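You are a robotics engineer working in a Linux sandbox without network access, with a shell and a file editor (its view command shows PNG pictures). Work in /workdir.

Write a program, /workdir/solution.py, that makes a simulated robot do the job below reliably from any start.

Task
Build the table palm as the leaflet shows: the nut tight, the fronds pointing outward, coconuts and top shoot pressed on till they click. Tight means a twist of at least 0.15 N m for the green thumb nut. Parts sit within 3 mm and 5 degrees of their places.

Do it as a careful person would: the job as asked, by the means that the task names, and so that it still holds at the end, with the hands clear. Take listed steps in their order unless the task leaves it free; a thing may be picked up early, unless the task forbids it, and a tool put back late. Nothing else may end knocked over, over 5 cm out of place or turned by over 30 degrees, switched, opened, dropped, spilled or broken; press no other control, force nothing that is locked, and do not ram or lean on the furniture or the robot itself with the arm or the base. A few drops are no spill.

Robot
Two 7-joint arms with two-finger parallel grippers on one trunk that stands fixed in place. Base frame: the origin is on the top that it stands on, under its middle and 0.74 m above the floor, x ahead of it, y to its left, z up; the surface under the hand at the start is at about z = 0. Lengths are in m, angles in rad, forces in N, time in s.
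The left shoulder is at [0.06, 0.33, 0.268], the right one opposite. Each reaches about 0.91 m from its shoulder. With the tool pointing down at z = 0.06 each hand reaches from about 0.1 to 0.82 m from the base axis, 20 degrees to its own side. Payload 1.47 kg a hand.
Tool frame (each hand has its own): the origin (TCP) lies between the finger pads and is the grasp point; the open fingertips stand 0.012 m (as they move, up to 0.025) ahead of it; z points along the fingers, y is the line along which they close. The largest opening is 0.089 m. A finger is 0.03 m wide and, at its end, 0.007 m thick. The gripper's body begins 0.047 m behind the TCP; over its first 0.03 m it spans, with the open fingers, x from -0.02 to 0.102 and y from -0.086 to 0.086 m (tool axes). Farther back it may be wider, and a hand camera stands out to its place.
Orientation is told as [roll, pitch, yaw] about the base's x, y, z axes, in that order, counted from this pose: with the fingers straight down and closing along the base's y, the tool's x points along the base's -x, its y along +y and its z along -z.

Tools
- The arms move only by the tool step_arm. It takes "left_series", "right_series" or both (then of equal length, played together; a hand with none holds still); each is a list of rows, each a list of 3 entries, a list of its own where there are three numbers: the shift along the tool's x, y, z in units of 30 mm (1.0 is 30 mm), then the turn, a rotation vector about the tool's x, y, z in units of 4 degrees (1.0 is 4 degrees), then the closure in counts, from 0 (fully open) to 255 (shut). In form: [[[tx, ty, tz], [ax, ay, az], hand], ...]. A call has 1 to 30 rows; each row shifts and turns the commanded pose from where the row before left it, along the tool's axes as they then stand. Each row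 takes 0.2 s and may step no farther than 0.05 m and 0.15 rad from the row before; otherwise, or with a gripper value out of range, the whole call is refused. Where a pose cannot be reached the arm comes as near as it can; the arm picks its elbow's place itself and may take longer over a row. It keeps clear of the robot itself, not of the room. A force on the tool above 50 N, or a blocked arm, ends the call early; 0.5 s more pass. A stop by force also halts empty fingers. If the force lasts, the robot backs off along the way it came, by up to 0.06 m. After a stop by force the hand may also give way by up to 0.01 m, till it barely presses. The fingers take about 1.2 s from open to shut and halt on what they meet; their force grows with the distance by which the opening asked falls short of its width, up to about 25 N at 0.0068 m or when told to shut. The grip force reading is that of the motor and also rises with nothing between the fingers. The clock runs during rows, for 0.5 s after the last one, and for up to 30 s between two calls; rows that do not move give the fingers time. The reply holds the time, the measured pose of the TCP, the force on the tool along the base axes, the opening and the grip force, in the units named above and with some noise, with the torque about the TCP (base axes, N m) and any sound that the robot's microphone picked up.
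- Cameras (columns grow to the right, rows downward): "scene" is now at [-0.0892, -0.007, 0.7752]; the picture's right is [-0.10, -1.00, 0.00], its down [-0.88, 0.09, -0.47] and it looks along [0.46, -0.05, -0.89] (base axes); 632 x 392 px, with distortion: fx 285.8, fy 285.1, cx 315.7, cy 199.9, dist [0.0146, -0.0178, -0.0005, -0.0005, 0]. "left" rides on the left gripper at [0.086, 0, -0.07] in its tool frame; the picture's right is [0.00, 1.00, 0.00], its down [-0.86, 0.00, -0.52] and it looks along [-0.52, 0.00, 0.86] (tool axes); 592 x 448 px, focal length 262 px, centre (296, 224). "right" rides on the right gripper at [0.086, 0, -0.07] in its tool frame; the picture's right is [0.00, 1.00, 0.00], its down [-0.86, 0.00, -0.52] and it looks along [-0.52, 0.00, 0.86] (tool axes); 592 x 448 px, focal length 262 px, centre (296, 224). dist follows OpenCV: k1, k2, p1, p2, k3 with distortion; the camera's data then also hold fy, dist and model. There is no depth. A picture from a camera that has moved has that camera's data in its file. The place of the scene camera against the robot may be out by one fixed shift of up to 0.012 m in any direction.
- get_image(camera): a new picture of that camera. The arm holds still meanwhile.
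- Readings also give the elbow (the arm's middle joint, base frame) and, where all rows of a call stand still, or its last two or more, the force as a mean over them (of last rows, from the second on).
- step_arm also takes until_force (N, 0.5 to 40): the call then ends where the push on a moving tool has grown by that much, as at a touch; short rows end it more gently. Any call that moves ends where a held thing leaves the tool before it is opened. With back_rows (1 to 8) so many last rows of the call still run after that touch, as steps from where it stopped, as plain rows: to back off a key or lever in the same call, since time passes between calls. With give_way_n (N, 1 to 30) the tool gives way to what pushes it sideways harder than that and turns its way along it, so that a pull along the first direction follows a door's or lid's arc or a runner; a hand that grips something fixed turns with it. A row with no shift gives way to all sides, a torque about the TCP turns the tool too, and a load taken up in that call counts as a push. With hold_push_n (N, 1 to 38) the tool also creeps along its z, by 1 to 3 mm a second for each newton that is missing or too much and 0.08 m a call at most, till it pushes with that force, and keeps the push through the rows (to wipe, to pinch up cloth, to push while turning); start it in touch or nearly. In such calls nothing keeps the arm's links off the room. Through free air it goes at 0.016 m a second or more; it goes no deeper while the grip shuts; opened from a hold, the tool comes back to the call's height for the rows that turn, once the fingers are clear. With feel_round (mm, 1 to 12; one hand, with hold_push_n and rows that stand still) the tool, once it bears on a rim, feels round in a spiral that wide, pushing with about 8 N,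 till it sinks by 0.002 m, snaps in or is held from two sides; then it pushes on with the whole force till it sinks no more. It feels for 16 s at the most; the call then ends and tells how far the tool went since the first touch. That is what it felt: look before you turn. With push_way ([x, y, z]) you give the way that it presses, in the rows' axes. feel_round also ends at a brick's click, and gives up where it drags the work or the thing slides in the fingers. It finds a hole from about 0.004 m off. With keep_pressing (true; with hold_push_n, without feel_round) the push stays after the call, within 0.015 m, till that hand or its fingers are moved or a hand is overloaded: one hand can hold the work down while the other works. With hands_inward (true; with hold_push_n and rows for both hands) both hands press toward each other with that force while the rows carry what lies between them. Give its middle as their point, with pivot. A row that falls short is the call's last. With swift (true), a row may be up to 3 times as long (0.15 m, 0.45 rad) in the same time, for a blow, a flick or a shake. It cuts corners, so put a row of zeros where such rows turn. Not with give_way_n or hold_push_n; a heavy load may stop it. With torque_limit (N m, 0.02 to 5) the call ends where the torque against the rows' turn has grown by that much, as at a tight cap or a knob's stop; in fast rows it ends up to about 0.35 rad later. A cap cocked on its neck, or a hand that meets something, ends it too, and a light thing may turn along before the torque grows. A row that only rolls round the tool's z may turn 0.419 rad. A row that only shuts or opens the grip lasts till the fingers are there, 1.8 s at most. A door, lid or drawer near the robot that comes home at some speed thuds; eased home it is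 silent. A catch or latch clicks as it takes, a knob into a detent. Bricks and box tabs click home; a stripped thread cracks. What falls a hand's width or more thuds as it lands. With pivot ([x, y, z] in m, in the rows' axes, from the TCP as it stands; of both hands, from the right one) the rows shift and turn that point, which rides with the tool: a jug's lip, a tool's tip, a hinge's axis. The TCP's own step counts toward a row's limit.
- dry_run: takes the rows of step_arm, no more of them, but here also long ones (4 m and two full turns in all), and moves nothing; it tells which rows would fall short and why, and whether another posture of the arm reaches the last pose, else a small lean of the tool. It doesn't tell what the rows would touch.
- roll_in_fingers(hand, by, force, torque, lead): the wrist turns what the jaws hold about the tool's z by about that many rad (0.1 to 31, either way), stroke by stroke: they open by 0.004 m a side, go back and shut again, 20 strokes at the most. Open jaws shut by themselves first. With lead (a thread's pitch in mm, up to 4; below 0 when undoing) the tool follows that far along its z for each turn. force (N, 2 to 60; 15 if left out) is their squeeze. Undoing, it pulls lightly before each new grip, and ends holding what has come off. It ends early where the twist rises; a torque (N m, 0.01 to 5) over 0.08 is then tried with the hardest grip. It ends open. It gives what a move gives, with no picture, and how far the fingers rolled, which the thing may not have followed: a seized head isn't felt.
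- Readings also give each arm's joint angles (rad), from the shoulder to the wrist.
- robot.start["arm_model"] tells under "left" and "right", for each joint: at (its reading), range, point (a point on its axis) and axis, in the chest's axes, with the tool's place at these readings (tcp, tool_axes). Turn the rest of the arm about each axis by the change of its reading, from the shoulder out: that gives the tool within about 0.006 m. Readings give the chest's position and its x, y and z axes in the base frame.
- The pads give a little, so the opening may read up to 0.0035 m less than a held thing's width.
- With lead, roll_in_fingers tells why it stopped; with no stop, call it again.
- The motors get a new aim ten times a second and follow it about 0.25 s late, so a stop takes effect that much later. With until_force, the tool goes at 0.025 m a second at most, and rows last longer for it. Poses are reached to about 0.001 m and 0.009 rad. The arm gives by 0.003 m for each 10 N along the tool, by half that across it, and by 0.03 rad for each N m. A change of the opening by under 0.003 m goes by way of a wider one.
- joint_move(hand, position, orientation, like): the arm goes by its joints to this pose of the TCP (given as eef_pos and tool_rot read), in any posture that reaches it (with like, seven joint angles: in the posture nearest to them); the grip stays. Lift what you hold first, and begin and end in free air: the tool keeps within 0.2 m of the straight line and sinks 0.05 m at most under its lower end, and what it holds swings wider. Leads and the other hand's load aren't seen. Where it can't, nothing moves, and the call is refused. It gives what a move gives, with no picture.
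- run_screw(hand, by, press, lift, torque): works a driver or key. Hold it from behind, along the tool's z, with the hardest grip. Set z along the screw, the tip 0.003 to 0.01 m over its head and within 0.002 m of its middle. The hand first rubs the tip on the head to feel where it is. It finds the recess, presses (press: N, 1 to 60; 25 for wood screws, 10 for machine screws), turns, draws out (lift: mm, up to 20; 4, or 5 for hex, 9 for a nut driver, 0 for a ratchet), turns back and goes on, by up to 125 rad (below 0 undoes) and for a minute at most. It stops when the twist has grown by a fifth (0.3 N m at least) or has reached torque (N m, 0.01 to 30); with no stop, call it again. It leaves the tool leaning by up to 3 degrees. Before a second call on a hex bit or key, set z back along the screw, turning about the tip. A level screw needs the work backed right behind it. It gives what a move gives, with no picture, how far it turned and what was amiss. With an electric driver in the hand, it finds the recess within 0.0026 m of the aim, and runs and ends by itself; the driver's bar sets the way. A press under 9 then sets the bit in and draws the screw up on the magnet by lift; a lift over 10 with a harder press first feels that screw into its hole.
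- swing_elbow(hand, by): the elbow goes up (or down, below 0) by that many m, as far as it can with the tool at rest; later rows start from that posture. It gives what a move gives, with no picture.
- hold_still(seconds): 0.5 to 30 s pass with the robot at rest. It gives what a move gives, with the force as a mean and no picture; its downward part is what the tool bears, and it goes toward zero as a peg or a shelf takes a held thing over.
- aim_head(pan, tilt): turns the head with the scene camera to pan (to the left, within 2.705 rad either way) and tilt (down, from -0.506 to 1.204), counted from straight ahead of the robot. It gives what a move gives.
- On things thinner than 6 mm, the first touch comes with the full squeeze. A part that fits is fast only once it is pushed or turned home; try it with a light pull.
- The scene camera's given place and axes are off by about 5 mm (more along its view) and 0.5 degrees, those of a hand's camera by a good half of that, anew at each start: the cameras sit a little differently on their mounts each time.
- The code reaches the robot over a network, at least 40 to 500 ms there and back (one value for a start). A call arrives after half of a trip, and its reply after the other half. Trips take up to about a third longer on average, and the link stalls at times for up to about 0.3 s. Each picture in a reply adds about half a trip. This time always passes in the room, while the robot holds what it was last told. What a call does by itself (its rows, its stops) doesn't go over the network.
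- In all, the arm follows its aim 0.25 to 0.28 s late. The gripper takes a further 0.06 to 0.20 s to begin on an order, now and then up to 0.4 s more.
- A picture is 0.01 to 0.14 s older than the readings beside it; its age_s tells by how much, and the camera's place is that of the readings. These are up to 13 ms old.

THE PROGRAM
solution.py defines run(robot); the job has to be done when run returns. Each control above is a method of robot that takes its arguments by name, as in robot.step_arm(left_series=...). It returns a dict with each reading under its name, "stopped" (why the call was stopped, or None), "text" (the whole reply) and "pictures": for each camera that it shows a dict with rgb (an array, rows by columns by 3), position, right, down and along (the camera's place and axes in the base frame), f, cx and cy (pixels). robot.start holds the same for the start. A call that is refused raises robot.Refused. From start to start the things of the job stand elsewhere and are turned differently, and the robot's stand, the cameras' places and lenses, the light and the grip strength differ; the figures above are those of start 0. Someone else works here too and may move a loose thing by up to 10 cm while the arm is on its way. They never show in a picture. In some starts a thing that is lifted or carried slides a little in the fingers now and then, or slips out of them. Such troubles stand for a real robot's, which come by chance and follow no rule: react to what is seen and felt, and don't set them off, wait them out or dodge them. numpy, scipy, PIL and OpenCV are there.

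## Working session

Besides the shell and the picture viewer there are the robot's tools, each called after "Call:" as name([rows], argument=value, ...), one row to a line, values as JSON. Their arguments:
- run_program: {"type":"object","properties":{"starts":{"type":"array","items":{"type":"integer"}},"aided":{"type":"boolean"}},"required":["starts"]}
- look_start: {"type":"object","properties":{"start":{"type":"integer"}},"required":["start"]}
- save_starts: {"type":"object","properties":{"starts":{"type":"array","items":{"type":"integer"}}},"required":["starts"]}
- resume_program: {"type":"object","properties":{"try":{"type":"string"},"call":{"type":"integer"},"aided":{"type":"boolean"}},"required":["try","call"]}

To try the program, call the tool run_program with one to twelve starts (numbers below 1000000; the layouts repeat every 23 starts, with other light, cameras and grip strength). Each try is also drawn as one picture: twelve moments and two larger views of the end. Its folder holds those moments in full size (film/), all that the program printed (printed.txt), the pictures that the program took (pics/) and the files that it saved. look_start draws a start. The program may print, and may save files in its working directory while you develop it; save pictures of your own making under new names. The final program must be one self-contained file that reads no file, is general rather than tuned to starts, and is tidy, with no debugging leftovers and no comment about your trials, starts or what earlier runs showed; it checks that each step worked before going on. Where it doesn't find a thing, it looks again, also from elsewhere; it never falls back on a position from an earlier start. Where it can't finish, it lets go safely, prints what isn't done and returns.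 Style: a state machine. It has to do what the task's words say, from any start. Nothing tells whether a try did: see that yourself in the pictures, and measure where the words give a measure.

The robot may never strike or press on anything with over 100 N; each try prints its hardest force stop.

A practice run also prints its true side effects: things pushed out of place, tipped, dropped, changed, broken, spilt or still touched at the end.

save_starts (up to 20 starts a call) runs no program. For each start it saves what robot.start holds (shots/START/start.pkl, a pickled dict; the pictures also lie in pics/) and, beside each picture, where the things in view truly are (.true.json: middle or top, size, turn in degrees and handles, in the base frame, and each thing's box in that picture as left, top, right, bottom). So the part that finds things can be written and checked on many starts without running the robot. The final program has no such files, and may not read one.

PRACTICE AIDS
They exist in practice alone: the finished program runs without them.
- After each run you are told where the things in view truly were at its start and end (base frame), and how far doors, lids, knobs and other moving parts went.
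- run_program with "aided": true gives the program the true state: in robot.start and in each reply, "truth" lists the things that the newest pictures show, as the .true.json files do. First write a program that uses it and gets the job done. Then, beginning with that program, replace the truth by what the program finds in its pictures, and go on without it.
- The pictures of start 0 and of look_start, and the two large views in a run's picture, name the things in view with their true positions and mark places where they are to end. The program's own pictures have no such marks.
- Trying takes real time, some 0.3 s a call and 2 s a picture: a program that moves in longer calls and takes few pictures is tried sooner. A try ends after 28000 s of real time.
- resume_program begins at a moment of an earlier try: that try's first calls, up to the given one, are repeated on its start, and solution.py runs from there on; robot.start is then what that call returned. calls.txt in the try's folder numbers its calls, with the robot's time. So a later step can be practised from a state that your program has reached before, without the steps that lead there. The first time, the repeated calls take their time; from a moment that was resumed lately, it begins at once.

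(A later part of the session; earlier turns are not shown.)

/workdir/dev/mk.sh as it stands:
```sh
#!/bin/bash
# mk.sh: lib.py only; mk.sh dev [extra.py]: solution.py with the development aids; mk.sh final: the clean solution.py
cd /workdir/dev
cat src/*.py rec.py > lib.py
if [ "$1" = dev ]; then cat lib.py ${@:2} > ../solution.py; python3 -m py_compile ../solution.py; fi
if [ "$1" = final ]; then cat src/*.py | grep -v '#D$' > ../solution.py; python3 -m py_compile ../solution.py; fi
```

```bash
cd /workdir/dev; export OMP_NUM_THREADS=1 OPENBLAS_NUM_THREADS=1; (timeout 550 python3 t26.py 46 49 56 60 68 74 76 > /tmp/a.txt 2>&1 &  timeout 550 python3 t26.py 82 85 86 87 88 89 90 > /tmp/b.txt 2>&1; wait); cat /tmp/a.txt /tmp/b.txt | cut -c1-420
```

```text
46 47s finish fr t:r7.7 c-180/0 h:l5.4 a-32/10 m:l1.6 a-32/10 t156 5s | fr t:r3.9 b0/0 m:r1.9 b0/0 t1 2s | fr t:r4.0 b0/0 m:r2.0 b0/0 t2 1s | fr t:l3.7 a-32/10 m:l2.3 a-32/10 t12 1s
49 43s finish fr t:l4.1 d0/0 p:l1.2 d0/0 t67 1s | fr t:r5.5 d0/0 h:l3.9 a-32/10 m:l1.6 a-32/10 t66 8s | fr t:l3.5 a32/-10 m:l1.8 a32/-10 t11 5s | fr t:l3.5 a32/-10 m:l1.8 a32/-10 t11 1s | fr t:l4.0 b0/0 m:l1.9 b0/0 t11 1s | fr t:l4.4 a32/-10 m:l2.3 a32/-10 t11 0s
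56 49s finish fr t:l7.8 a32/-10 m:l1.7 a32/-10 t11 3s | fr t:l3.7 b0/0 m:l1.7 b0/0 t11 1s | fr t:l8.3 a32/-10 m:l2.1 a32/-10 t12 0s | to t:r3.3 b-90/-9 h:l2.3 a0/0 m:l0.0 a0/0 t85 4s
60 42s finish fr t:l6.5 d0/0 h:r4.1 a32/-10 m:r1.7 a32/-10 t67 5s
68 77s finish fr t:l6.9 c-15/9 p:l5.1 c-15/9 t11 14s | fr t:l7.6 c165/0 h:r6.1 a32/-10 m:r1.8 a32/-10 t156 7s | fr t:l5.2 b0/0 m:l3.0 b0/0 t11 3s | fr t:l7.2 b0/0 m:l3.9 b0/0 t1 1s
74 50s finish nu t:l1.7 b-30/0 p:l1.1 b-30/0 t0 1s | fr t:r3.8 b0/0 m:r1.6 b0/0 t11 4s | fr t:r9.9 a-32/10 m:r1.7 a-32/10 t11 0s
76 56s finish fr t:r6.0 b0/0 m:r3.9 b0/0 t4 1s
82 49s finish me t:r5.4 a54/-9 m:r1.7 a54/-9 t0 1s | nu t:l2.5 b-30/0 p:l1.9 b-30/0 t0 1s | fr t:l4.7 b0/0 m:l2.5 b0/0 t0 4s | fr t:l5.0 a-32/10 m:l2.9 a-32/10 t13 3s | fr t:l5.4 b0/0 m:l3.3 b0/0 t10 2s | fr t:l13.7 a-32/10 m:l5.3 a-32/10 t15 1s
85 41s finish nu t:l1.3 b-30/0 p:l1.1 b-30/0 t0 1s | fr t:r3.7 b0/0 m:r1.7 b0/0 t0 1s | fr t:r4.0 b0/0 m:r1.9 b0/0 t2 1s | fr t:r4.9 b0/0 m:r1.9 b0/0 t11 0s
86 54s finish fr t:r6.0 e30/0 p:r3.7 e30/0 t12 10s | fr t:r4.4 c15/0 p:r3.8 c15/0 t3 2s | fr t:l7.8 a-32/10 m:l1.7 a-32/10 t11 0s
87 83s finish COCONUT NONE [  -6. -300.] t131 0s | fr t:r6.6 c-15/9 p:r5.2 c-15/9 t10 14s | fr t:r5.4 e-15/0 p:r3.6 e-15/0 t12 10s | fr t:l3.8 a-32/10 m:l3.3 a-32/10 t2 3s | fr t:l6.3 b0/0 m:l4.1 b0/0 t11 1s | to t:r3.9 a-30/-7 m:r0.5 a-30/-7 t0 1s
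88 48s finish COCONUT NONE [524. 409.] t57 0s | nu t:l2.6 b-30/0 p:l1.7 b-30/0 t0 1s | fr t:l7.0 b0/0 m:l1.9 b0/0 t11 2s | fr t:l4.2 b0/0 m:l1.9 b0/0 t11 0s
89 68s finish me t:r3.9 a-37/3 m:r1.2 a-37/3 t0 2s | nu t:r2.1 b-15/0 p:r1.8 b-15/0 t0 2s | fr t:r5.1 b0/0 m:r3.1 b0/0 t2 2s | fr t:r5.8 b0/0 m:r3.7 b0/0 t2 1s | to t:r1.7 c-15/0 p:r1.1 c-15/0 t0 5s
90 36s finish NUT NONE [486.  57.] t89 0s | fr t:l5.2 b0/0 m:l1.9 b0/0 t11 3s | fr t:l4.4 b0/0 m:l2.0 b0/0 t2 0s | fr t:l5.4 b0/0 m:l2.1 b0/0 t11 0s
```

```bash
cd /workdir/dev; ./mk.sh dev; python3 -c "import ast;ast.parse(open('/workdir/solution.py').read())"; python3 -m pyflakes /workdir/solution.py 2>&1 | head; free -m
```

```text
python3.13: No module named pyflakes
               total        used        free      shared  buff/cache   available
Mem:            3984         380        3267          13         579        3604
Swap:              0           0           0
```

Call:
run_program(starts=[161,164,166,173,174,177,178,179,180,181,182,183])

```text
start 161: the program ran to its end; ended at 1401 s after 784 calls; force stops 0; side effects: none; picture: runs/027_start161/film.png
truly, at the start (base frame, m): large trunk ring middle [0.396, -0.153, 0.008], turned -84.0 degrees; large trunk ring middle [0.305, -0.171, 0.008], turned -85.0 degrees; medium trunk ring middle [0.375, -0.461, 0.008], turned 152.0 degrees; medium trunk ring middle [0.432, -0.02, 0.008], turned -125.0 degrees; small trunk ring middle [0.217, 0.089, 0.008], turned -163.0 degrees; small trunk ring middle [0.332, -0.263, 0.008], turned -101.0 degrees; coconut collar middle [0.621, -0.314, 0.015], turned 69.0 degrees; palm crown middle [0.195, -0.416, 0.013], turned 34.0 degrees; palm frond middle [0.112, 0.132, 0.022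], turned -1.0 degrees; palm frond middle [0.213, 0.299, 0.016], turned -142.0 degrees; palm frond middle [0.136, -0.002, 0.016], turned 93.0 degrees; palm frond middle [0.309, 0.207, 0.029], turned 85.0 degrees; palm frond middle [0.359, 0.203, 0.029], turned 85.0 degrees; palm frond middle [0.473, 0.296, 0.016], turned 8.0 degrees; small coconut middle [0.39, 0.084, 0.014], turned 152.0 degrees; small coconut middle [0.226, -0.232, 0.014], turned 74.0 degrees
truly, at the end (base frame, m): large trunk ring middle [0.319, -0.03, 0.048], turned 15.0 degrees; large trunk ring middle [0.32, -0.031, 0.032], turned -46.0 degrees; medium trunk ring middle [0.32, -0.03, 0.08], turned -136.0 degrees; medium trunk ring middle [0.32, -0.031, 0.064], turned -60.0 degrees; small trunk ring middle [0.32, -0.03, 0.096], turned 149.0 degrees; coconut collar middle [0.32, -0.03, 0.135], turned -137.0 degrees; palm crown middle [0.319, -0.031, 0.163], turned 105.0 degrees; palm frond middle [0.396, -0.05, 0.173], turned -15.0 degrees; palm frond middle [0.243, -0.011, 0.173], turned 165.0 degrees; palm frond middle [0.264, -0.087, 0.173], turned -135.0 degrees; palm frond middle [0.375, 0.026, 0.173], turned 45.0 degrees; palm frond middle [0.299, 0.046, 0.173], turned 105.0 degrees; palm frond middle [0.34, -0.107, 0.173], turned -75.0 degrees; green thumb nut middle [0.32, -0.03, 0.186], turned 114.0 degrees; top shoot middle [0.32, -0.03, 0.211], turned -121.0 degrees; cracker pack middle [0.245, -0.655, 0.015], turned -4.0 degrees
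The palm is built.

start 164: the program ran to its end; ended at 1512 s after 763 calls; force stops 0; side effects: none; picture: runs/027_start164/film.png
truly, at the start (base frame, m): large trunk ring middle [0.376, 0.172, 0.008], turned -172.0 degrees; large trunk ring middle [0.379, 0.31, 0.008], turned -18.0 degrees; medium trunk ring middle [0.43, 0.406, 0.008], turned -126.0 degrees; medium trunk ring middle [0.427, 0.479, 0.008], turned -95.0 degrees; small trunk ring middle [0.287, 0.19, 0.008], turned 180.0 degrees; small trunk ring middle [0.115, 0.189, 0.008], turned -11.0 degrees; coconut collar middle [0.134, 0.471, 0.015], turned -95.0 degrees; palm crown middle [0.251, 0.084, 0.013], turned 82.0 degrees; palm frond middle [0.086, 0.609, 0.016], turned 133.0 degrees; palm frond middle [0.152, 0.814, 0.016], turned -61.0 degrees; palm frond middle [0.358, 0.619, 0.009], turned -170.0 degrees; palm frond middle [0.416, 0.581, 0.016], turned -179.0 degrees; palm frond middle [0.366, 0.837, 0.016], turned 57.0 degrees; palm frond middle [0.511, 0.766, 0.016], turned 53.0 degrees; small coconut middle [0.202, 0.539, 0.014], turned 88.0 degrees; small coconut middle [0.298, 0.294, 0.014], turned 108.0 degrees
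truly, at the end (base frame, m): large trunk ring middle [0.32, 0.47, 0.048], turned -75.0 degrees; large trunk ring middle [0.321, 0.47, 0.032], turned 104.0 degrees; medium trunk ring middle [0.32, 0.469, 0.08], turned -134.0 degrees; medium trunk ring middle [0.321, 0.47, 0.064], turned 14.0 degrees; coconut collar middle [0.32, 0.47, 0.135], turned -123.0 degrees; palm crown middle [0.32, 0.47, 0.163], turned 164.0 degrees; palm frond middle [0.338, 0.393, 0.173], turned -76.0 degrees; palm frond middle [0.262, 0.416, 0.173], turned -136.0 degrees; palm frond middle [0.301, 0.548, 0.173], turned 104.0 degrees; palm frond middle [0.244, 0.493, 0.173], turned 164.0 degrees; palm frond middle [0.377, 0.525, 0.173], turned 44.0 degrees; palm frond middle [0.396, 0.448, 0.173], turned -16.0 degrees; green thumb nut middle [0.32, 0.47, 0.186], turned 97.0 degrees; top shoot middle [0.32, 0.47, 0.211], turned -30.0 degrees; white treat box right lid wing middle [0.219, -0.668, 0.002], turned to 0.0 degrees (shut 90.0, open 0.0); white treat box lid flap middle [0.325, -0.776, 0.002], turned to 0.0 degrees (shut 90.0, open 0.0)
truly, parts that move: white treat box left lid wing turns from 90 (shut) to 0 (open) degrees: 0 at the start, 0 to 0 on the way, 0 at the end; white treat box left back ear turns from 90 (shut) to 0 (open) degrees: 0 at the start, 0 to 0 on the way, 0 at the end; white treat box lid flap turns from 90 (shut) to 0 (open) degrees: 0 at the start, 0 to 0 on the way, 0 at the end; white treat box right lid wing turns from 90 (shut) to 0 (open) degrees: 0 at the start, 0 to 0 on the way, 0 at the end; white treat box lid turns from 90 (shut) to 0 (open) degrees: 0 at the start, 0 to 0 on the way, 0 at the end; white treat box inner wall turns from 90 (shut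) to 0 (open) degrees: 0 at the start, 0 to 0 on the way, 0 at the end
The palm is built.

start 166: the program ran to its end; ended at 1549 s after 891 calls; force stops 0; side effects: none; picture: runs/027_start166/film.png
truly, at the start (base frame, m): large trunk ring middle [0.363, -0.075, 0.008], turned -82.0 degrees; large trunk ring middle [0.286, -0.067, 0.008], turned -155.0 degrees; medium trunk ring middle [0.45, 0.011, 0.008], turned -172.0 degrees; medium trunk ring middle [0.208, -0.054, 0.008], turned -52.0 degrees; small trunk ring middle [0.112, -0.159, 0.008], turned 109.0 degrees; small trunk ring middle [0.182, -0.17, 0.008], turned 16.0 degrees; coconut collar middle [0.407, -0.295, 0.015], turned -173.0 degrees; palm crown middle [0.23, -0.26, 0.013], turned -90.0 degrees; palm frond middle [0.126, 0.214, 0.016], turned -174.0 degrees; palm frond middle [0.42, 0.189, 0.016], turned 170.0 degrees; palm frond middle [0.31, 0.333, 0.029], turned 90.0 degrees; palm frond middle [0.169, 0.11, 0.016], turned 59.0 degrees; palm frond middle [0.397, 0.418, 0.016], turned 66.0 degrees; palm frond middle [0.526, 0.416, 0.016], turned -140.0 degrees; small coconut middle [0.444, 0.105, 0.014], turned -162.0 degrees; small coconut middle [0.146, 0.003, 0.014], turned 63.0 degrees
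truly, at the end (base frame, m): large trunk ring middle [0.321, 0.07, 0.048], turned -30.0 degrees; large trunk ring middle [0.32, 0.07, 0.032], turned -90.0 degrees; medium trunk ring middle [0.319, 0.07, 0.064], turned -91.0 degrees; medium trunk ring middle [0.32, 0.069, 0.08], turned -117.0 degrees; coconut collar middle [0.321, 0.07, 0.135], turned -117.0 degrees; palm crown middle [0.32, 0.069, 0.163], turned -108.0 degrees; palm frond middle [0.242, 0.053, 0.173], turned -168.0 degrees; palm frond middle [0.398, 0.086, 0.173], turned 12.0 degrees; palm frond middle [0.345, 0.145, 0.173], turned 72.0 degrees; palm frond middle [0.295, -0.006, 0.173], turned -108.0 degrees; palm frond middle [0.372, 0.01, 0.173], turned -48.0 degrees; palm frond middle [0.267, 0.129, 0.173], turned 132.0 degrees; green thumb nut middle [0.32, 0.07, 0.186], turned 100.0 degrees; top shoot middle [0.32, 0.07, 0.211], turned 60.0 degrees; white treat box right front ear middle [0.209, -0.706, 0.002], turned to -0.0 degrees (shut 90.0, open 0.0); white treat box right side middle [0.209, -0.828, 0.002], turned to 0.0 degrees (shut 90.0, open 0.0)
truly, parts that move: white treat box right front ear turns from 90 (shut) to 0 (open) degrees: -0 at the start, -0 to -0 on the way, -0 at the end; white treat box right side turns from 90 (shut) to 0 (open) degrees: 0 at the start, 0 to 0 on the way, 0 at the end
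The palm is built.

start 173: the program ran to its end; ended at 1462 s after 760 calls; force stops 0; side effects: none; picture: runs/027_start173/film.png
truly, at the start (base frame, m): large trunk ring middle [0.263, 0.118, 0.008], turned 104.0 degrees; large trunk ring middle [0.319, -0.417, 0.008], turned 80.0 degrees; medium trunk ring middle [0.209, 0.039, 0.008], turned -116.0 degrees; medium trunk ring middle [0.175, -0.082, 0.008], turned -175.0 degrees; small trunk ring middle [0.104, -0.081, 0.008], turned 151.0 degrees; small trunk ring middle [0.138, -0.156, 0.008], turned 73.0 degrees; coconut collar middle [0.578, -0.37, 0.015], turned -87.0 degrees; palm crown middle [0.172, -0.415, 0.013], turned 68.0 degrees; palm frond middle [0.209, 0.251, 0.029], turned 88.0 degrees; palm frond middle [0.259, 0.249, 0.029], turned 88.0 degrees; palm frond middle [0.083, 0.126, 0.016], turned 119.0 degrees; palm frond middle [0.367, 0.28, 0.016], turned -19.0 degrees; palm frond middle [0.416, 0.098, 0.016], turned -29.0 degrees; palm frond middle [0.459, 0.242, 0.029], turned 88.0 degrees; small coconut middle [0.267, -0.331, 0.014], turned -53.0 degrees; small coconut middle [0.195, -0.272, 0.014], turned 153.0 degrees
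truly, at the end (base frame, m): large trunk ring middle [0.32, -0.031, 0.032], turned 45.0 degrees; large trunk ring middle [0.32, -0.03, 0.048], turned 151.0 degrees; medium trunk ring middle [0.319, -0.031, 0.064], turned -89.0 degrees; medium trunk ring middle [0.319, -0.031, 0.08], turned -180.0 degrees; small trunk ring middle [0.32, -0.031, 0.096], turned -150.0 degrees; coconut collar middle [0.32, -0.03, 0.135], turned -28.0 degrees; palm crown middle [0.319, -0.03, 0.163], turned 150.0 degrees; palm frond middle [0.25, -0.07, 0.173], turned -150.0 degrees; palm frond middle [0.388, 0.01, 0.173], turned 30.0 degrees; palm frond middle [0.388, -0.07, 0.173], turned -30.0 degrees; palm frond middle [0.319, -0.11, 0.173], turned -90.0 degrees; palm frond middle [0.251, 0.01, 0.173], turned 150.0 degrees; palm frond middle [0.319, 0.049, 0.173], turned 90.0 degrees; green thumb nut middle [0.32, -0.03, 0.186], turned -122.0 degrees; top shoot middle [0.32, -0.03, 0.211], turned 120.0 degrees; cracker pack middle [0.245, -0.655, 0.015], turned -4.0 degrees
The palm is built.

start 174: the program ran to its end; ended at 1411 s after 851 calls; force stops 0; side effects: none; picture: runs/027_start174/film.png
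truly, at the start (base frame, m): large trunk ring middle [0.628, 0.062, 0.008], turned -8.0 degrees; large trunk ring middle [0.126, -0.007, 0.008], turned 163.0 degrees; medium trunk ring middle [0.395, 0.49, 0.008], turned -133.0 degrees; medium trunk ring middle [0.123, 0.251, 0.008], turned 106.0 degrees; small trunk ring middle [0.39, -0.036, 0.008], turned 98.0 degrees; small trunk ring middle [0.323, 0.273, 0.008], turned -74.0 degrees; coconut collar middle [0.248, 0.185, 0.015], turned -133.0 degrees; palm crown middle [0.294, -0.005, 0.013], turned 91.0 degrees; palm frond middle [0.138, 0.732, 0.016], turned 164.0 degrees; palm frond middle [0.415, 0.583, 0.024], turned 162.0 degrees; palm frond middle [0.057, 0.6, 0.016], turned 142.0 degrees; palm frond middle [0.16, 0.421, 0.016], turned -51.0 degrees; palm frond middle [0.194, 0.528, 0.016], turned -164.0 degrees; palm frond middle [0.475, 0.729, 0.016], turned 52.0 degrees; small coconut middle [0.129, 0.148, 0.014], turned 23.0 degrees; small coconut middle [0.331, 0.111, 0.014], turned 54.0 degrees
truly, at the end (base frame, m): large trunk ring middle [0.32, 0.37, 0.032], turned 150.0 degrees; large trunk ring middle [0.32, 0.369, 0.048], turned 165.0 degrees; medium trunk ring middle [0.32, 0.37, 0.064], turned -135.0 degrees; medium trunk ring middle [0.321, 0.37, 0.08], turned 123.0 degrees; coconut collar middle [0.321, 0.37, 0.135], turned -77.0 degrees; palm crown middle [0.32, 0.37, 0.163], turned 165.0 degrees; palm frond middle [0.3, 0.447, 0.173], turned 105.0 degrees; palm frond middle [0.397, 0.349, 0.173], turned -15.0 degrees; palm frond middle [0.34, 0.293, 0.173], turned -75.0 degrees; palm frond middle [0.243, 0.391, 0.173], turned 165.0 degrees; palm frond middle [0.262, 0.315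, 0.173], turned -135.0 degrees; palm frond middle [0.376, 0.426, 0.173], turned 45.0 degrees; green thumb nut middle [0.32, 0.37, 0.186], turned -95.0 degrees; top shoot middle [0.32, 0.37, 0.211], turned 16.0 degrees; white treat box right lid wing middle [0.219, -0.768, 0.002], turned to 0.0 degrees (shut 90.0, open 0.0); white treat box lid middle [0.325, -0.765, 0.002], turned to 0.0 degrees (shut 90.0, open 0.0)
truly, parts that move: white treat box left lid wing turns from 90 (shut) to 0 (open) degrees: 0 at the start, 0 to 0 on the way, 0 at the end; white treat box right lid wing turns from 90 (shut) to 0 (open) degrees: 0 at the start, 0 to 0 on the way, 0 at the end; white treat box lid turns from 90 (shut) to 0 (open) degrees: 0 at the start, 0 to 0 on the way, 0 at the end
The palm is built.

start 177: the program ran to its end; ended at 1327 s after 811 calls; force stops 0; side effects: none; picture: runs/027_start177/film.png
truly, at the start (base frame, m): large trunk ring middle [0.32, 0.143, 0.008], turned -14.0 degrees; large trunk ring middle [0.296, -0.126, 0.008], turned -1.0 degrees; medium trunk ring middle [0.217, 0.026, 0.008], turned 77.0 degrees; medium trunk ring middle [0.197, -0.081, 0.008], turned 81.0 degrees; small trunk ring middle [0.224, -0.146, 0.008], turned -47.0 degrees; small trunk ring middle [0.355, -0.094, 0.008], turned -98.0 degrees; coconut collar middle [0.342, -0.219, 0.015], turned -85.0 degrees; palm crown middle [0.236, -0.355, 0.013], turned 29.0 degrees; palm frond middle [0.116, 0.13, 0.016], turned -113.0 degrees; palm frond middle [0.2, 0.127, 0.016], turned 96.0 degrees; palm frond middle [0.286, 0.294, 0.024], turned -88.0 degrees; palm frond middle [0.356, 0.292, 0.029], turned 92.0 degrees; palm frond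 middle [0.406, 0.294, 0.029], turned 92.0 degrees; palm frond middle [0.456, 0.295, 0.029], turned 92.0 degrees; small coconut middle [0.44, -0.394, 0.014], turned 133.0 degrees; small coconut middle [0.443, 0.029, 0.014], turned -4.0 degrees
truly, at the end (base frame, m): large trunk ring middle [0.32, 0.019, 0.032], turned -121.0 degrees; large trunk ring middle [0.32, 0.019, 0.048], turned 45.0 degrees; medium trunk ring middle [0.32, 0.019, 0.064], turned 76.0 degrees; medium trunk ring middle [0.32, 0.02, 0.08], turned 112.0 degrees; coconut collar middle [0.32, 0.019, 0.135], turned -60.0 degrees; palm crown middle [0.32, 0.019, 0.163], turned -1.0 degrees; palm frond middle [0.361, 0.087, 0.173], turned 59.0 degrees; palm frond middle [0.278, -0.048, 0.173], turned -121.0 degrees; palm frond middle [0.399, 0.017, 0.173], turned -1.0 degrees; palm frond middle [0.24, 0.021, 0.173], turned 179.0 degrees; palm frond middle [0.357, -0.051, 0.173], turned -61.0 degrees; palm frond middle [0.282, 0.089, 0.173], turned 119.0 degrees; green thumb nut middle [0.32, 0.02, 0.186], turned -135.0 degrees; top shoot middle [0.32, 0.02, 0.211], turned -60.0 degrees; white treat box right front ear middle [0.209, -0.756, 0.002], turned to -0.0 degrees (shut 90.0, open 0.0); white treat box front wall middle [0.325, -0.758, 0.002], turned to -0.0 degrees (shut 90.0, open 0.0)
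truly, parts that move: white treat box right front ear turns from 90 (shut) to 0 (open) degrees: -0 at the start, -0 to -0 on the way, -0 at the end; white treat box front wall turns from 90 (shut) to 0 (open) degrees: -0 at the start, -0 to -0 on the way, -0 at the end
The palm is built.

start 178: the program ran to its end; ended at 1574 s after 783 calls; force stops 0; side effects: none; picture: runs/027_start178/film.png
truly, at the start (base frame, m): large trunk ring middle [0.142, -0.153, 0.008], turned 90.0 degrees; large trunk ring middle [0.413, -0.372, 0.008], turned -126.0 degrees; medium trunk ring middle [0.286, -0.243, 0.008], turned 135.0 degrees; medium trunk ring middle [0.219, -0.169, 0.008], turned -28.0 degrees; small trunk ring middle [0.25, -0.098, 0.008], turned -36.0 degrees; small trunk ring middle [0.311, -0.091, 0.008], turned 24.0 degrees; coconut collar middle [0.392, -0.035, 0.015], turned -8.0 degrees; palm crown middle [0.193, -0.272, 0.013], turned 93.0 degrees; palm frond middle [0.051, 0.186, 0.016], turned 161.0 degrees; palm frond middle [0.21, 0.283, 0.029], turned 90.0 degrees; palm frond middle [0.352, 0.145, 0.016], turned -46.0 degrees; palm frond middle [0.122, -0.019, 0.016], turned -177.0 degrees; palm frond middle [0.483, 0.273, 0.016], turned -161.0 degrees; palm frond middle [0.322, 0.403, 0.016], turned 177.0 degrees; small coconut middle [0.358, -0.171, 0.014], turned -129.0 degrees; small coconut middle [0.196, -0.101, 0.014], turned 8.0 degrees
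truly, at the end (base frame, m): large trunk ring middle [0.269, 0.02, 0.032], turned 46.0 degrees; large trunk ring middle [0.27, 0.021, 0.048], turned -45.0 degrees; medium trunk ring middle [0.269, 0.02, 0.08], turned 19.0 degrees; medium trunk ring middle [0.27, 0.02, 0.064], turned -60.0 degrees; coconut collar middle [0.27, 0.02, 0.135], turned 16.0 degrees; palm crown middle [0.27, 0.02, 0.163], turned 58.0 degrees; palm frond middle [0.228, -0.048, 0.173], turned -122.0 degrees; palm frond middle [0.232, 0.09, 0.173], turned 119.0 degrees; palm frond middle [0.349, 0.018, 0.173], turned -2.0 degrees; palm frond middle [0.307, -0.05, 0.173], turned -62.0 degrees; palm frond middle [0.311, 0.087, 0.173], turned 58.0 degrees; palm frond middle [0.19, 0.022, 0.173], turned 178.0 degrees; green thumb nut middle [0.27, 0.02, 0.186], turned 115.0 degrees; top shoot middle [0.27, 0.02, 0.211], turned 0.0 degrees; white treat box front wall middle [0.275, -0.758, 0.002], turned to -0.0 degrees (shut 90.0, open 0.0); white treat box right front ear middle [0.159, -0.756, 0.002], turned to -0.0 degrees (shut 90.0, open 0.0)
truly, parts that move: white treat box front wall turns from 90 (shut) to 0 (open) degrees: -0 at the start, -0 to -0 on the way, -0 at the end; white treat box right front ear turns from 90 (shut) to 0 (open) degrees: -0 at the start, -0 to -0 on the way, -0 at the end
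The palm is built.

start 179: the program ran to its end; ended at 1633 s after 837 calls; force stops 0; side effects: none; picture: runs/027_start179/film.png
truly, at the start (base frame, m): large trunk ring middle [0.464, -0.435, 0.008], turned 163.0 degrees; large trunk ring middle [0.293, -0.16, 0.008], turned 104.0 degrees; medium trunk ring middle [0.154, -0.132, 0.008], turned -74.0 degrees; medium trunk ring middle [0.576, -0.345, 0.008], turned 134.0 degrees; small trunk ring middle [0.192, -0.015, 0.008], turned -78.0 degrees; small trunk ring middle [0.273, -0.231, 0.008], turned -164.0 degrees; coconut collar middle [0.362, -0.372, 0.015], turned -180.0 degrees; palm crown middle [0.181, -0.359, 0.013], turned -11.0 degrees; palm frond middle [0.105, 0.211, 0.016], turned -33.0 degrees; palm frond middle [0.112, 0.071, 0.016], turned 63.0 degrees; palm frond middle [0.26, 0.1, 0.016], turned 48.0 degrees; palm frond middle [0.261, 0.296, 0.016], turned -166.0 degrees; palm frond middle [0.414, 0.237, 0.029], turned 90.0 degrees; palm frond middle [0.464, 0.237, 0.029], turned 90.0 degrees; small coconut middle [0.463, -0.073, 0.014], turned -174.0 degrees; small coconut middle [0.087, -0.102, 0.014], turned 92.0 degrees
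truly, at the end (base frame, m): large trunk ring middle [0.32, -0.03, 0.048], turned -75.0 degrees; large trunk ring middle [0.319, -0.03, 0.032], turned 90.0 degrees; medium trunk ring middle [0.32, -0.029, 0.064], turned -89.0 degrees; medium trunk ring middle [0.32, -0.029, 0.08], turned -110.0 degrees; small trunk ring middle [0.32, -0.029, 0.096], turned -76.0 degrees; small trunk ring middle [0.32, -0.03, 0.112], turned -166.0 degrees; coconut collar middle [0.32, -0.03, 0.135], turned -120.0 degrees; palm crown middle [0.319, -0.03, 0.163], turned 45.0 degrees; palm frond middle [0.263, -0.086, 0.173], turned -135.0 degrees; palm frond middle [0.376, 0.026, 0.173], turned 45.0 degrees; palm frond middle [0.243, -0.009, 0.173], turned 165.0 degrees; palm frond middle [0.34, -0.107, 0.173], turned -75.0 degrees; palm frond middle [0.299, 0.047, 0.173], turned 105.0 degrees; palm frond middle [0.396, -0.05, 0.173], turned -15.0 degrees; small coconut middle [0.321, -0.056, 0.135], turned -114.0 degrees; small coconut middle [0.343, -0.016, 0.135], turned -145.0 degrees
The palm is built.

start 180: the program ran to its end; ended at 1560 s after 910 calls; force stops 0; side effects: none; picture: runs/027_start180/film.png
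truly, at the start (base frame, m): large trunk ring middle [0.43, 0.397, 0.008], turned -32.0 degrees; large trunk ring middle [0.198, 0.138, 0.008], turned -47.0 degrees; medium trunk ring middle [0.29, 0.323, 0.008], turned -81.0 degrees; medium trunk ring middle [0.188, 0.345, 0.008], turned -5.0 degrees; small trunk ring middle [0.102, 0.543, 0.008], turned -135.0 degrees; small trunk ring middle [0.213, 0.222, 0.008], turned -51.0 degrees; coconut collar middle [0.377, 0.175, 0.015], turned -151.0 degrees; palm crown middle [0.089, 0.15, 0.013], turned -61.0 degrees; palm frond middle [0.273, 0.807, 0.016], turned -151.0 degrees; palm frond middle [0.024, 0.649, 0.016], turned -174.0 degrees; palm frond middle [0.437, 0.503, 0.016], turned 74.0 degrees; palm frond middle [0.383, 0.838, 0.016], turned -68.0 degrees; palm frond middle [0.552, 0.771, 0.016], turned -22.0 degrees; palm frond middle [0.328, 0.604, 0.016], turned -156.0 degrees; small coconut middle [0.453, 0.603, 0.014], turned -48.0 degrees; small coconut middle [0.414, 0.04, 0.014], turned -80.0 degrees
truly, at the end (base frame, m): palm frond middle [0.377, 0.525, 0.173], turned 44.0 degrees; palm frond middle [0.397, 0.448, 0.173], turned -16.0 degrees; palm frond middle [0.34, 0.392, 0.173], turned -76.0 degrees; top shoot middle [0.321, 0.469, 0.211], turned 165.0 degrees; white treat box right lid wing middle [0.219, -0.668, 0.002], turned to 0.0 degrees (shut 90.0, open 0.0); white treat box lid flap middle [0.325, -0.776, 0.002], turned to 0.0 degrees (shut 90.0, open 0.0); white treat box lid middle [0.325, -0.665, 0.002], turned to 0.0 degrees (shut 90.0, open 0.0)
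truly, parts that move: white treat box left lid wing turns from 90 (shut) to 0 (open) degrees: 0 at the start, 0 to 0 on the way, 0 at the end; white treat box right lid wing turns from 90 (shut) to 0 (open) degrees: 0 at the start, 0 to 0 on the way, 0 at the end; white treat box lid flap turns from 90 (shut) to 0 (open) degrees: 0 at the start, 0 to 0 on the way, 0 at the end; white treat box lid turns from 90 (shut) to 0 (open) degrees: 0 at the start, 0 to 0 on the way, 0 at the end
The palm is built.

start 181: the program ran to its end; ended at 1431 s after 759 calls; force stops 0; side effects: none; picture: runs/027_start181/film.png
truly, at the start (base frame, m): large trunk ring middle [0.379, -0.468, 0.008], turned -109.0 degrees; large trunk ring middle [0.308, -0.351, 0.008], turned -128.0 degrees; medium trunk ring middle [0.096, -0.223, 0.008], turned 83.0 degrees; medium trunk ring middle [0.565, -0.329, 0.008], turned -59.0 degrees; small trunk ring middle [0.356, -0.22, 0.008], turned 104.0 degrees; small trunk ring middle [0.219, -0.153, 0.008], turned 98.0 degrees; coconut collar middle [0.5, -0.422, 0.015], turned 178.0 degrees; palm crown middle [0.176, -0.43, 0.013], turned 137.0 degrees; palm frond middle [0.158, 0.082, 0.016], turned -11.0 degrees; palm frond middle [0.192, -0.047, 0.016], turned -78.0 degrees; palm frond middle [0.28, 0.254, 0.029], turned 82.0 degrees; palm frond middle [0.329, 0.247, 0.029], turned 82.0 degrees; palm frond middle [0.526, 0.29, 0.016], turned -93.0 degrees; palm frond middle [0.403, 0.095, 0.016], turned 165.0 degrees; small coconut middle [0.282, -0.216, 0.014], turned 12.0 degrees; small coconut middle [0.123, -0.141, 0.014], turned -165.0 degrees
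truly, at the end (base frame, m): large trunk ring middle [0.319, -0.031, 0.032], turned -29.0 degrees; large trunk ring middle [0.319, -0.031, 0.048], turned -92.0 degrees; medium trunk ring middle [0.32, -0.031, 0.08], turned 75.0 degrees; medium trunk ring middle [0.319, -0.031, 0.064], turned 15.0 degrees; small trunk ring middle [0.319, -0.03, 0.096], turned 104.0 degrees; coconut collar middle [0.32, -0.031, 0.135], turned -105.0 degrees; palm crown middle [0.32, -0.031, 0.163], turned -136.0 degrees; palm frond middle [0.243, -0.01, 0.173], turned 164.0 degrees; palm frond middle [0.263, -0.087, 0.173], turned -136.0 degrees; palm frond middle [0.396, -0.052, 0.173], turned -16.0 degrees; palm frond middle [0.3, 0.046, 0.173], turned 104.0 degrees; palm frond middle [0.376, 0.024, 0.173], turned 44.0 degrees; palm frond middle [0.339, -0.108, 0.173], turned -76.0 degrees; small coconut middle [0.327, -0.056, 0.135], turned -163.0 degrees; green thumb nut middle [0.32, -0.031, 0.186], turned 155.0 degrees; top shoot middle [0.32, -0.031, 0.211], turned -119.0 degrees
The palm is built.

start 182: the program ran to its end; ended at 487 s after 314 calls; force stops 0; side effects: none; picture: runs/027_start182/film.png
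truly, at the start (base frame, m): large trunk ring middle [0.522, -0.066, 0.008], turned -57.0 degrees; large trunk ring middle [0.092, 0.013, 0.008], turned 73.0 degrees; medium trunk ring middle [0.326, 0.089, 0.008], turned -171.0 degrees; medium trunk ring middle [0.168, 0.294, 0.008], turned -80.0 degrees; small trunk ring middle [0.203, 0.003, 0.008], turned 15.0 degrees; small trunk ring middle [0.152, 0.096, 0.008], turned 21.0 degrees; coconut collar middle [0.366, -0.173, 0.015], turned 32.0 degrees; palm crown middle [0.111, -0.141, 0.013], turned -163.0 degrees; palm frond middle [0.138, 0.561, 0.016], turned 66.0 degrees; palm frond middle [0.217, 0.439, 0.016], turned -90.0 degrees; palm frond middle [0.309, 0.352, 0.016], turned 36.0 degrees; palm frond middle [0.31, 0.483, 0.029], turned 90.0 degrees; palm frond middle [0.36, 0.483, 0.029], turned 90.0 degrees; palm frond middle [0.433, 0.577, 0.016], turned -91.0 degrees; small coconut middle [0.09, 0.148, 0.014], turned 44.0 degrees; small coconut middle [0.212, -0.107, 0.014], turned 61.0 degrees
truly, at the end (base frame, m): large trunk ring middle [0.27, 0.221, 0.048], turned 29.0 degrees; large trunk ring middle [0.27, 0.221, 0.032], turned 45.0 degrees; medium trunk ring middle [0.27, 0.221, 0.064], turned 179.0 degrees; medium trunk ring middle [0.168, 0.294, 0.008], turned -80.0 degrees; small trunk ring middle [0.203, 0.003, 0.008], turned 15.0 degrees; small trunk ring middle [0.152, 0.096, 0.008], turned 21.0 degrees; coconut collar middle [0.366, -0.173, 0.015], turned 32.0 degrees; palm crown middle [0.111, -0.141, 0.013], turned -163.0 degrees; palm frond middle [0.138, 0.561, 0.016], turned 66.0 degrees; palm frond middle [0.217, 0.439, 0.016], turned -90.0 degrees; palm frond middle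 [0.309, 0.352, 0.016], turned 36.0 degrees; palm frond middle [0.31, 0.483, 0.029], turned 90.0 degrees; palm frond middle [0.36, 0.483, 0.029], turned 90.0 degrees; palm frond middle [0.433, 0.577, 0.016], turned -91.0 degrees; small coconut middle [0.09, 0.148, 0.014], turned 44.0 degrees; small coconut middle [0.212, -0.107, 0.014], turned 61.0 degrees
truly, parts that move: white treat box back wall turns from 90 (shut) to 0 (open) degrees: -0 at the start, -0 to -0 on the way, -0 at the end; white treat box right back ear turns from 90 (shut) to 0 (open) degrees: 0 at the start, 0 to 0 on the way, 0 at the end
Not done: 1 medium ring not built in, 2 small ring not built in, 1 collar not built in, 3 coconut not built in, 1 crown not built in, 1 nut not built in, 6 frond not built in, 1 top shoot not built in, nut not tight. Troubles: ['plan: no way to take the medium ring', 'plan: no way to take the medium ring', 'plan: no way to take the medium ring']

start 183: the program ran to its end; ended at 1428 s after 822 calls; force stops 0; side effects: none; picture: runs/027_start183/film.png
truly, at the start (base frame, m): large trunk ring middle [0.556, -0.344, 0.008], turned -82.0 degrees; large trunk ring middle [0.166, -0.259, 0.008], turned 65.0 degrees; medium trunk ring middle [0.113, 0.035, 0.008], turned 34.0 degrees; medium trunk ring middle [0.384, -0.346, 0.008], turned 167.0 degrees; small trunk ring middle [0.148, -0.038, 0.008], turned -136.0 degrees; small trunk ring middle [0.258, -0.246, 0.008], turned 109.0 degrees; coconut collar middle [0.279, -0.335, 0.015], turned -65.0 degrees; palm crown middle [0.168, -0.393, 0.013], turned -170.0 degrees; palm frond middle [0.061, 0.155, 0.016], turned -97.0 degrees; palm frond middle [0.24, 0.238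, 0.029], turned 92.0 degrees; palm frond middle [0.29, 0.239, 0.029], turned 92.0 degrees; palm frond middle [0.442, 0.291, 0.022], turned 54.0 degrees; palm frond middle [0.389, 0.242, 0.029], turned 92.0 degrees; palm frond middle [0.337, 0.094, 0.016], turned -166.0 degrees; small coconut middle [0.274, -0.157, 0.014], turned -161.0 degrees; small coconut middle [0.387, -0.228, 0.014], turned 147.0 degrees
truly, at the end (base frame, m): large trunk ring middle [0.329, -0.005, 0.032], turned 0.0 degrees; large trunk ring middle [0.328, -0.005, 0.048], turned 57.0 degrees; medium trunk ring middle [0.328, -0.005, 0.064], turned 73.0 degrees; medium trunk ring middle [0.328, -0.005, 0.08], turned -99.0 degrees; small trunk ring middle [0.328, -0.005, 0.096], turned -108.0 degrees; coconut collar middle [0.328, -0.006, 0.135], turned -1.0 degrees; palm crown middle [0.327, -0.005, 0.163], turned -63.0 degrees; palm frond middle [0.322, -0.287, 0.016], turned -40.0 degrees; palm frond middle [0.141, 0.093, 0.016], turned 80.0 degrees; palm frond middle [0.29, 0.239, 0.029], turned 91.0 degrees; palm frond middle [0.248, -0.001, 0.173], turned 177.0 degrees; palm frond middle [0.346, -0.217, 0.022], turned 12.0 degrees; palm frond middle [0.219, 0.097, 0.022], turned -7.0 degrees; green thumb nut middle [0.328, -0.005, 0.186], turned 34.0 degrees; top shoot middle [0.22, -0.118, 0.022], turned 48.0 degrees; cracker pack middle [0.245, -0.655, 0.015], turned -4.0 degrees
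Not done: 4 frond not built in, 1 top shoot not built in. Troubles: ['seek_palm: no view of the palm', 'seek_palm: no view of the palm', 'seek_palm: no view of the palm']
```

```bash
cd /workdir; ls; ls runs | tail -30; wc -l dev/src/*
```

```text
__pycache__
dev
pics
runs
shots
solution.py
start0
up.py
v
022_start134
022_start136
022_start137
023_start0
023_start23
024_start120
024_start126
024_start130
025_start140
025_start141
025_start143
025_start144
025_start145
025_start148
025_start149
025_start150
025_start151
026_start150
027_start161
027_start164
027_start166
027_start173
027_start174
027_start177
027_start178
027_start179
027_start180
027_start181
027_start182
027_start183
   123 dev/src/a_geometry.py
   242 dev/src/b_arm.py
   185 dev/src/c_view.py
    72 dev/src/d_hand.py
   200 dev/src/e_fit.py
    63 dev/src/f_parts.py
   146 dev/src/g_terrain.py
   276 dev/src/h_table.py
   160 dev/src/i_find.py
   407 dev/src/j_plan.py
    62 dev/src/k_hold.py
   109 dev/src/l_palm.py
   576 dev/src/m_job.py
  2621 total
```

```bash
cd /workdir; ls runs/027_start183 runs/027_start183/film | head -60; for r in runs/027_*; do echo "== $r $(wc -l < $r/log.txt) calls $(wc -l < $r/calls.txt)"; grep -a TROUBLE $r/log.txt | cut -c1-200 | head -30; done
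```

```text
runs/027_start183:
calls.txt
ck101.pkl
ck121.pkl
ck122.pkl
ck127.pkl
ck141.pkl
ck150.pkl
ck169.pkl
ck170.pkl
ck175.pkl
ck182.pkl
ck197.pkl
ck198.pkl
ck203.pkl
ck210.pkl
ck233.pkl
ck234.pkl
ck239.pkl
ck246.pkl
ck261.pkl
ck262.pkl
ck267.pkl
ck284.pkl
ck289.pkl
ck317.pkl
ck327.pkl
ck346.pkl
ck347.pkl
ck352.pkl
ck359.pkl
ck369.pkl
ck384.pkl
ck386.pkl
ck391.pkl
ck396.pkl
ck411.pkl
ck413.pkl
ck418.pkl
ck428.pkl
ck444.pkl
ck446.pkl
ck451.pkl
ck456.pkl
ck475.pkl
ck476.pkl
ck481.pkl
ck488.pkl
ck503.pkl
ck504.pkl
ck509.pkl
ck510.pkl
ck572.pkl
ck581.pkl
ck595.pkl
ck60.pkl
ck610.pkl
ck615.pkl
ck624.pkl
ck639.pkl
== runs/027_start161 1044 calls 784
== runs/027_start164 1043 calls 763
!! TROUBLE Setback('no way to take the frond')
== runs/027_start166 1126 calls 890
== runs/027_start173 1026 calls 760
== runs/027_start174 1132 calls 851
!! TROUBLE Setback('the grip failed')
!! TROUBLE Setback('the grip failed')
== runs/027_start177 1077 calls 811
!! TROUBLE Setback('stopped on the way')
== runs/027_start178 1047 calls 783
== runs/027_start179 1097 calls 837
== runs/027_start180 1236 calls 910
!! TROUBLE Setback('the small ring is not as it was seen')
!! TROUBLE Setback('the part did not go in')
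!! TROUBLE Setback('the part did not go in')
!! TROUBLE Setback('something is in the way')
== runs/027_start181 1031 calls 759
== runs/027_start182 318 calls 314
!! TROUBLE Setback('no way to take the medium ring')
!! TROUBLE Setback('no way to take the medium ring')
!! TROUBLE Setback('no way to take the medium ring')
!! TROUBLE Setback('no way to take the medium ring')
!! TROUBLE Setback('no way to take the medium ring')
!! TROUBLE Setback('no way to take the medium ring')
!! TROUBLE Setback('no way there')
!! TROUBLE Setback('no way to take the medium ring')
!! TROUBLE Setback('no way to take the medium ring')
!! TROUBLE Setback('no way to take the medium ring')
!! TROUBLE Setback('no way to take the medium ring')
!! TROUBLE Setback('no way to take the medium ring')
!! TROUBLE Setback('no way to take the medium ring')
!! TROUBLE Setback('no way to take the medium ring')
== runs/027_start183 1113 calls 822
!! TROUBLE Setback('the part did not go in')
!! TROUBLE Setback('no way there')
!! TROUBLE Setback('the part did not come up')
!! TROUBLE Setback('the part did not go in')
!! TROUBLE Setback('the part did not go in')
!! TROUBLE Setback('the palm is not where it stood')
!! TROUBLE Setback('no view of the palm')
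!! TROUBLE Setback('no view of the palm')
!! TROUBLE Setback('no view of the palm')
!! TROUBLE Setback('no view of the palm')
!! TROUBLE Setback('no view of the palm')
!! TROUBLE Setback('no view of the palm')
!! TROUBLE Setback('no view of the palm')
!! TROUBLE Setback('no view of the palm')
!! TROUBLE Setback('no view of the palm')
!! TROUBLE Setback('no view of the palm')
```

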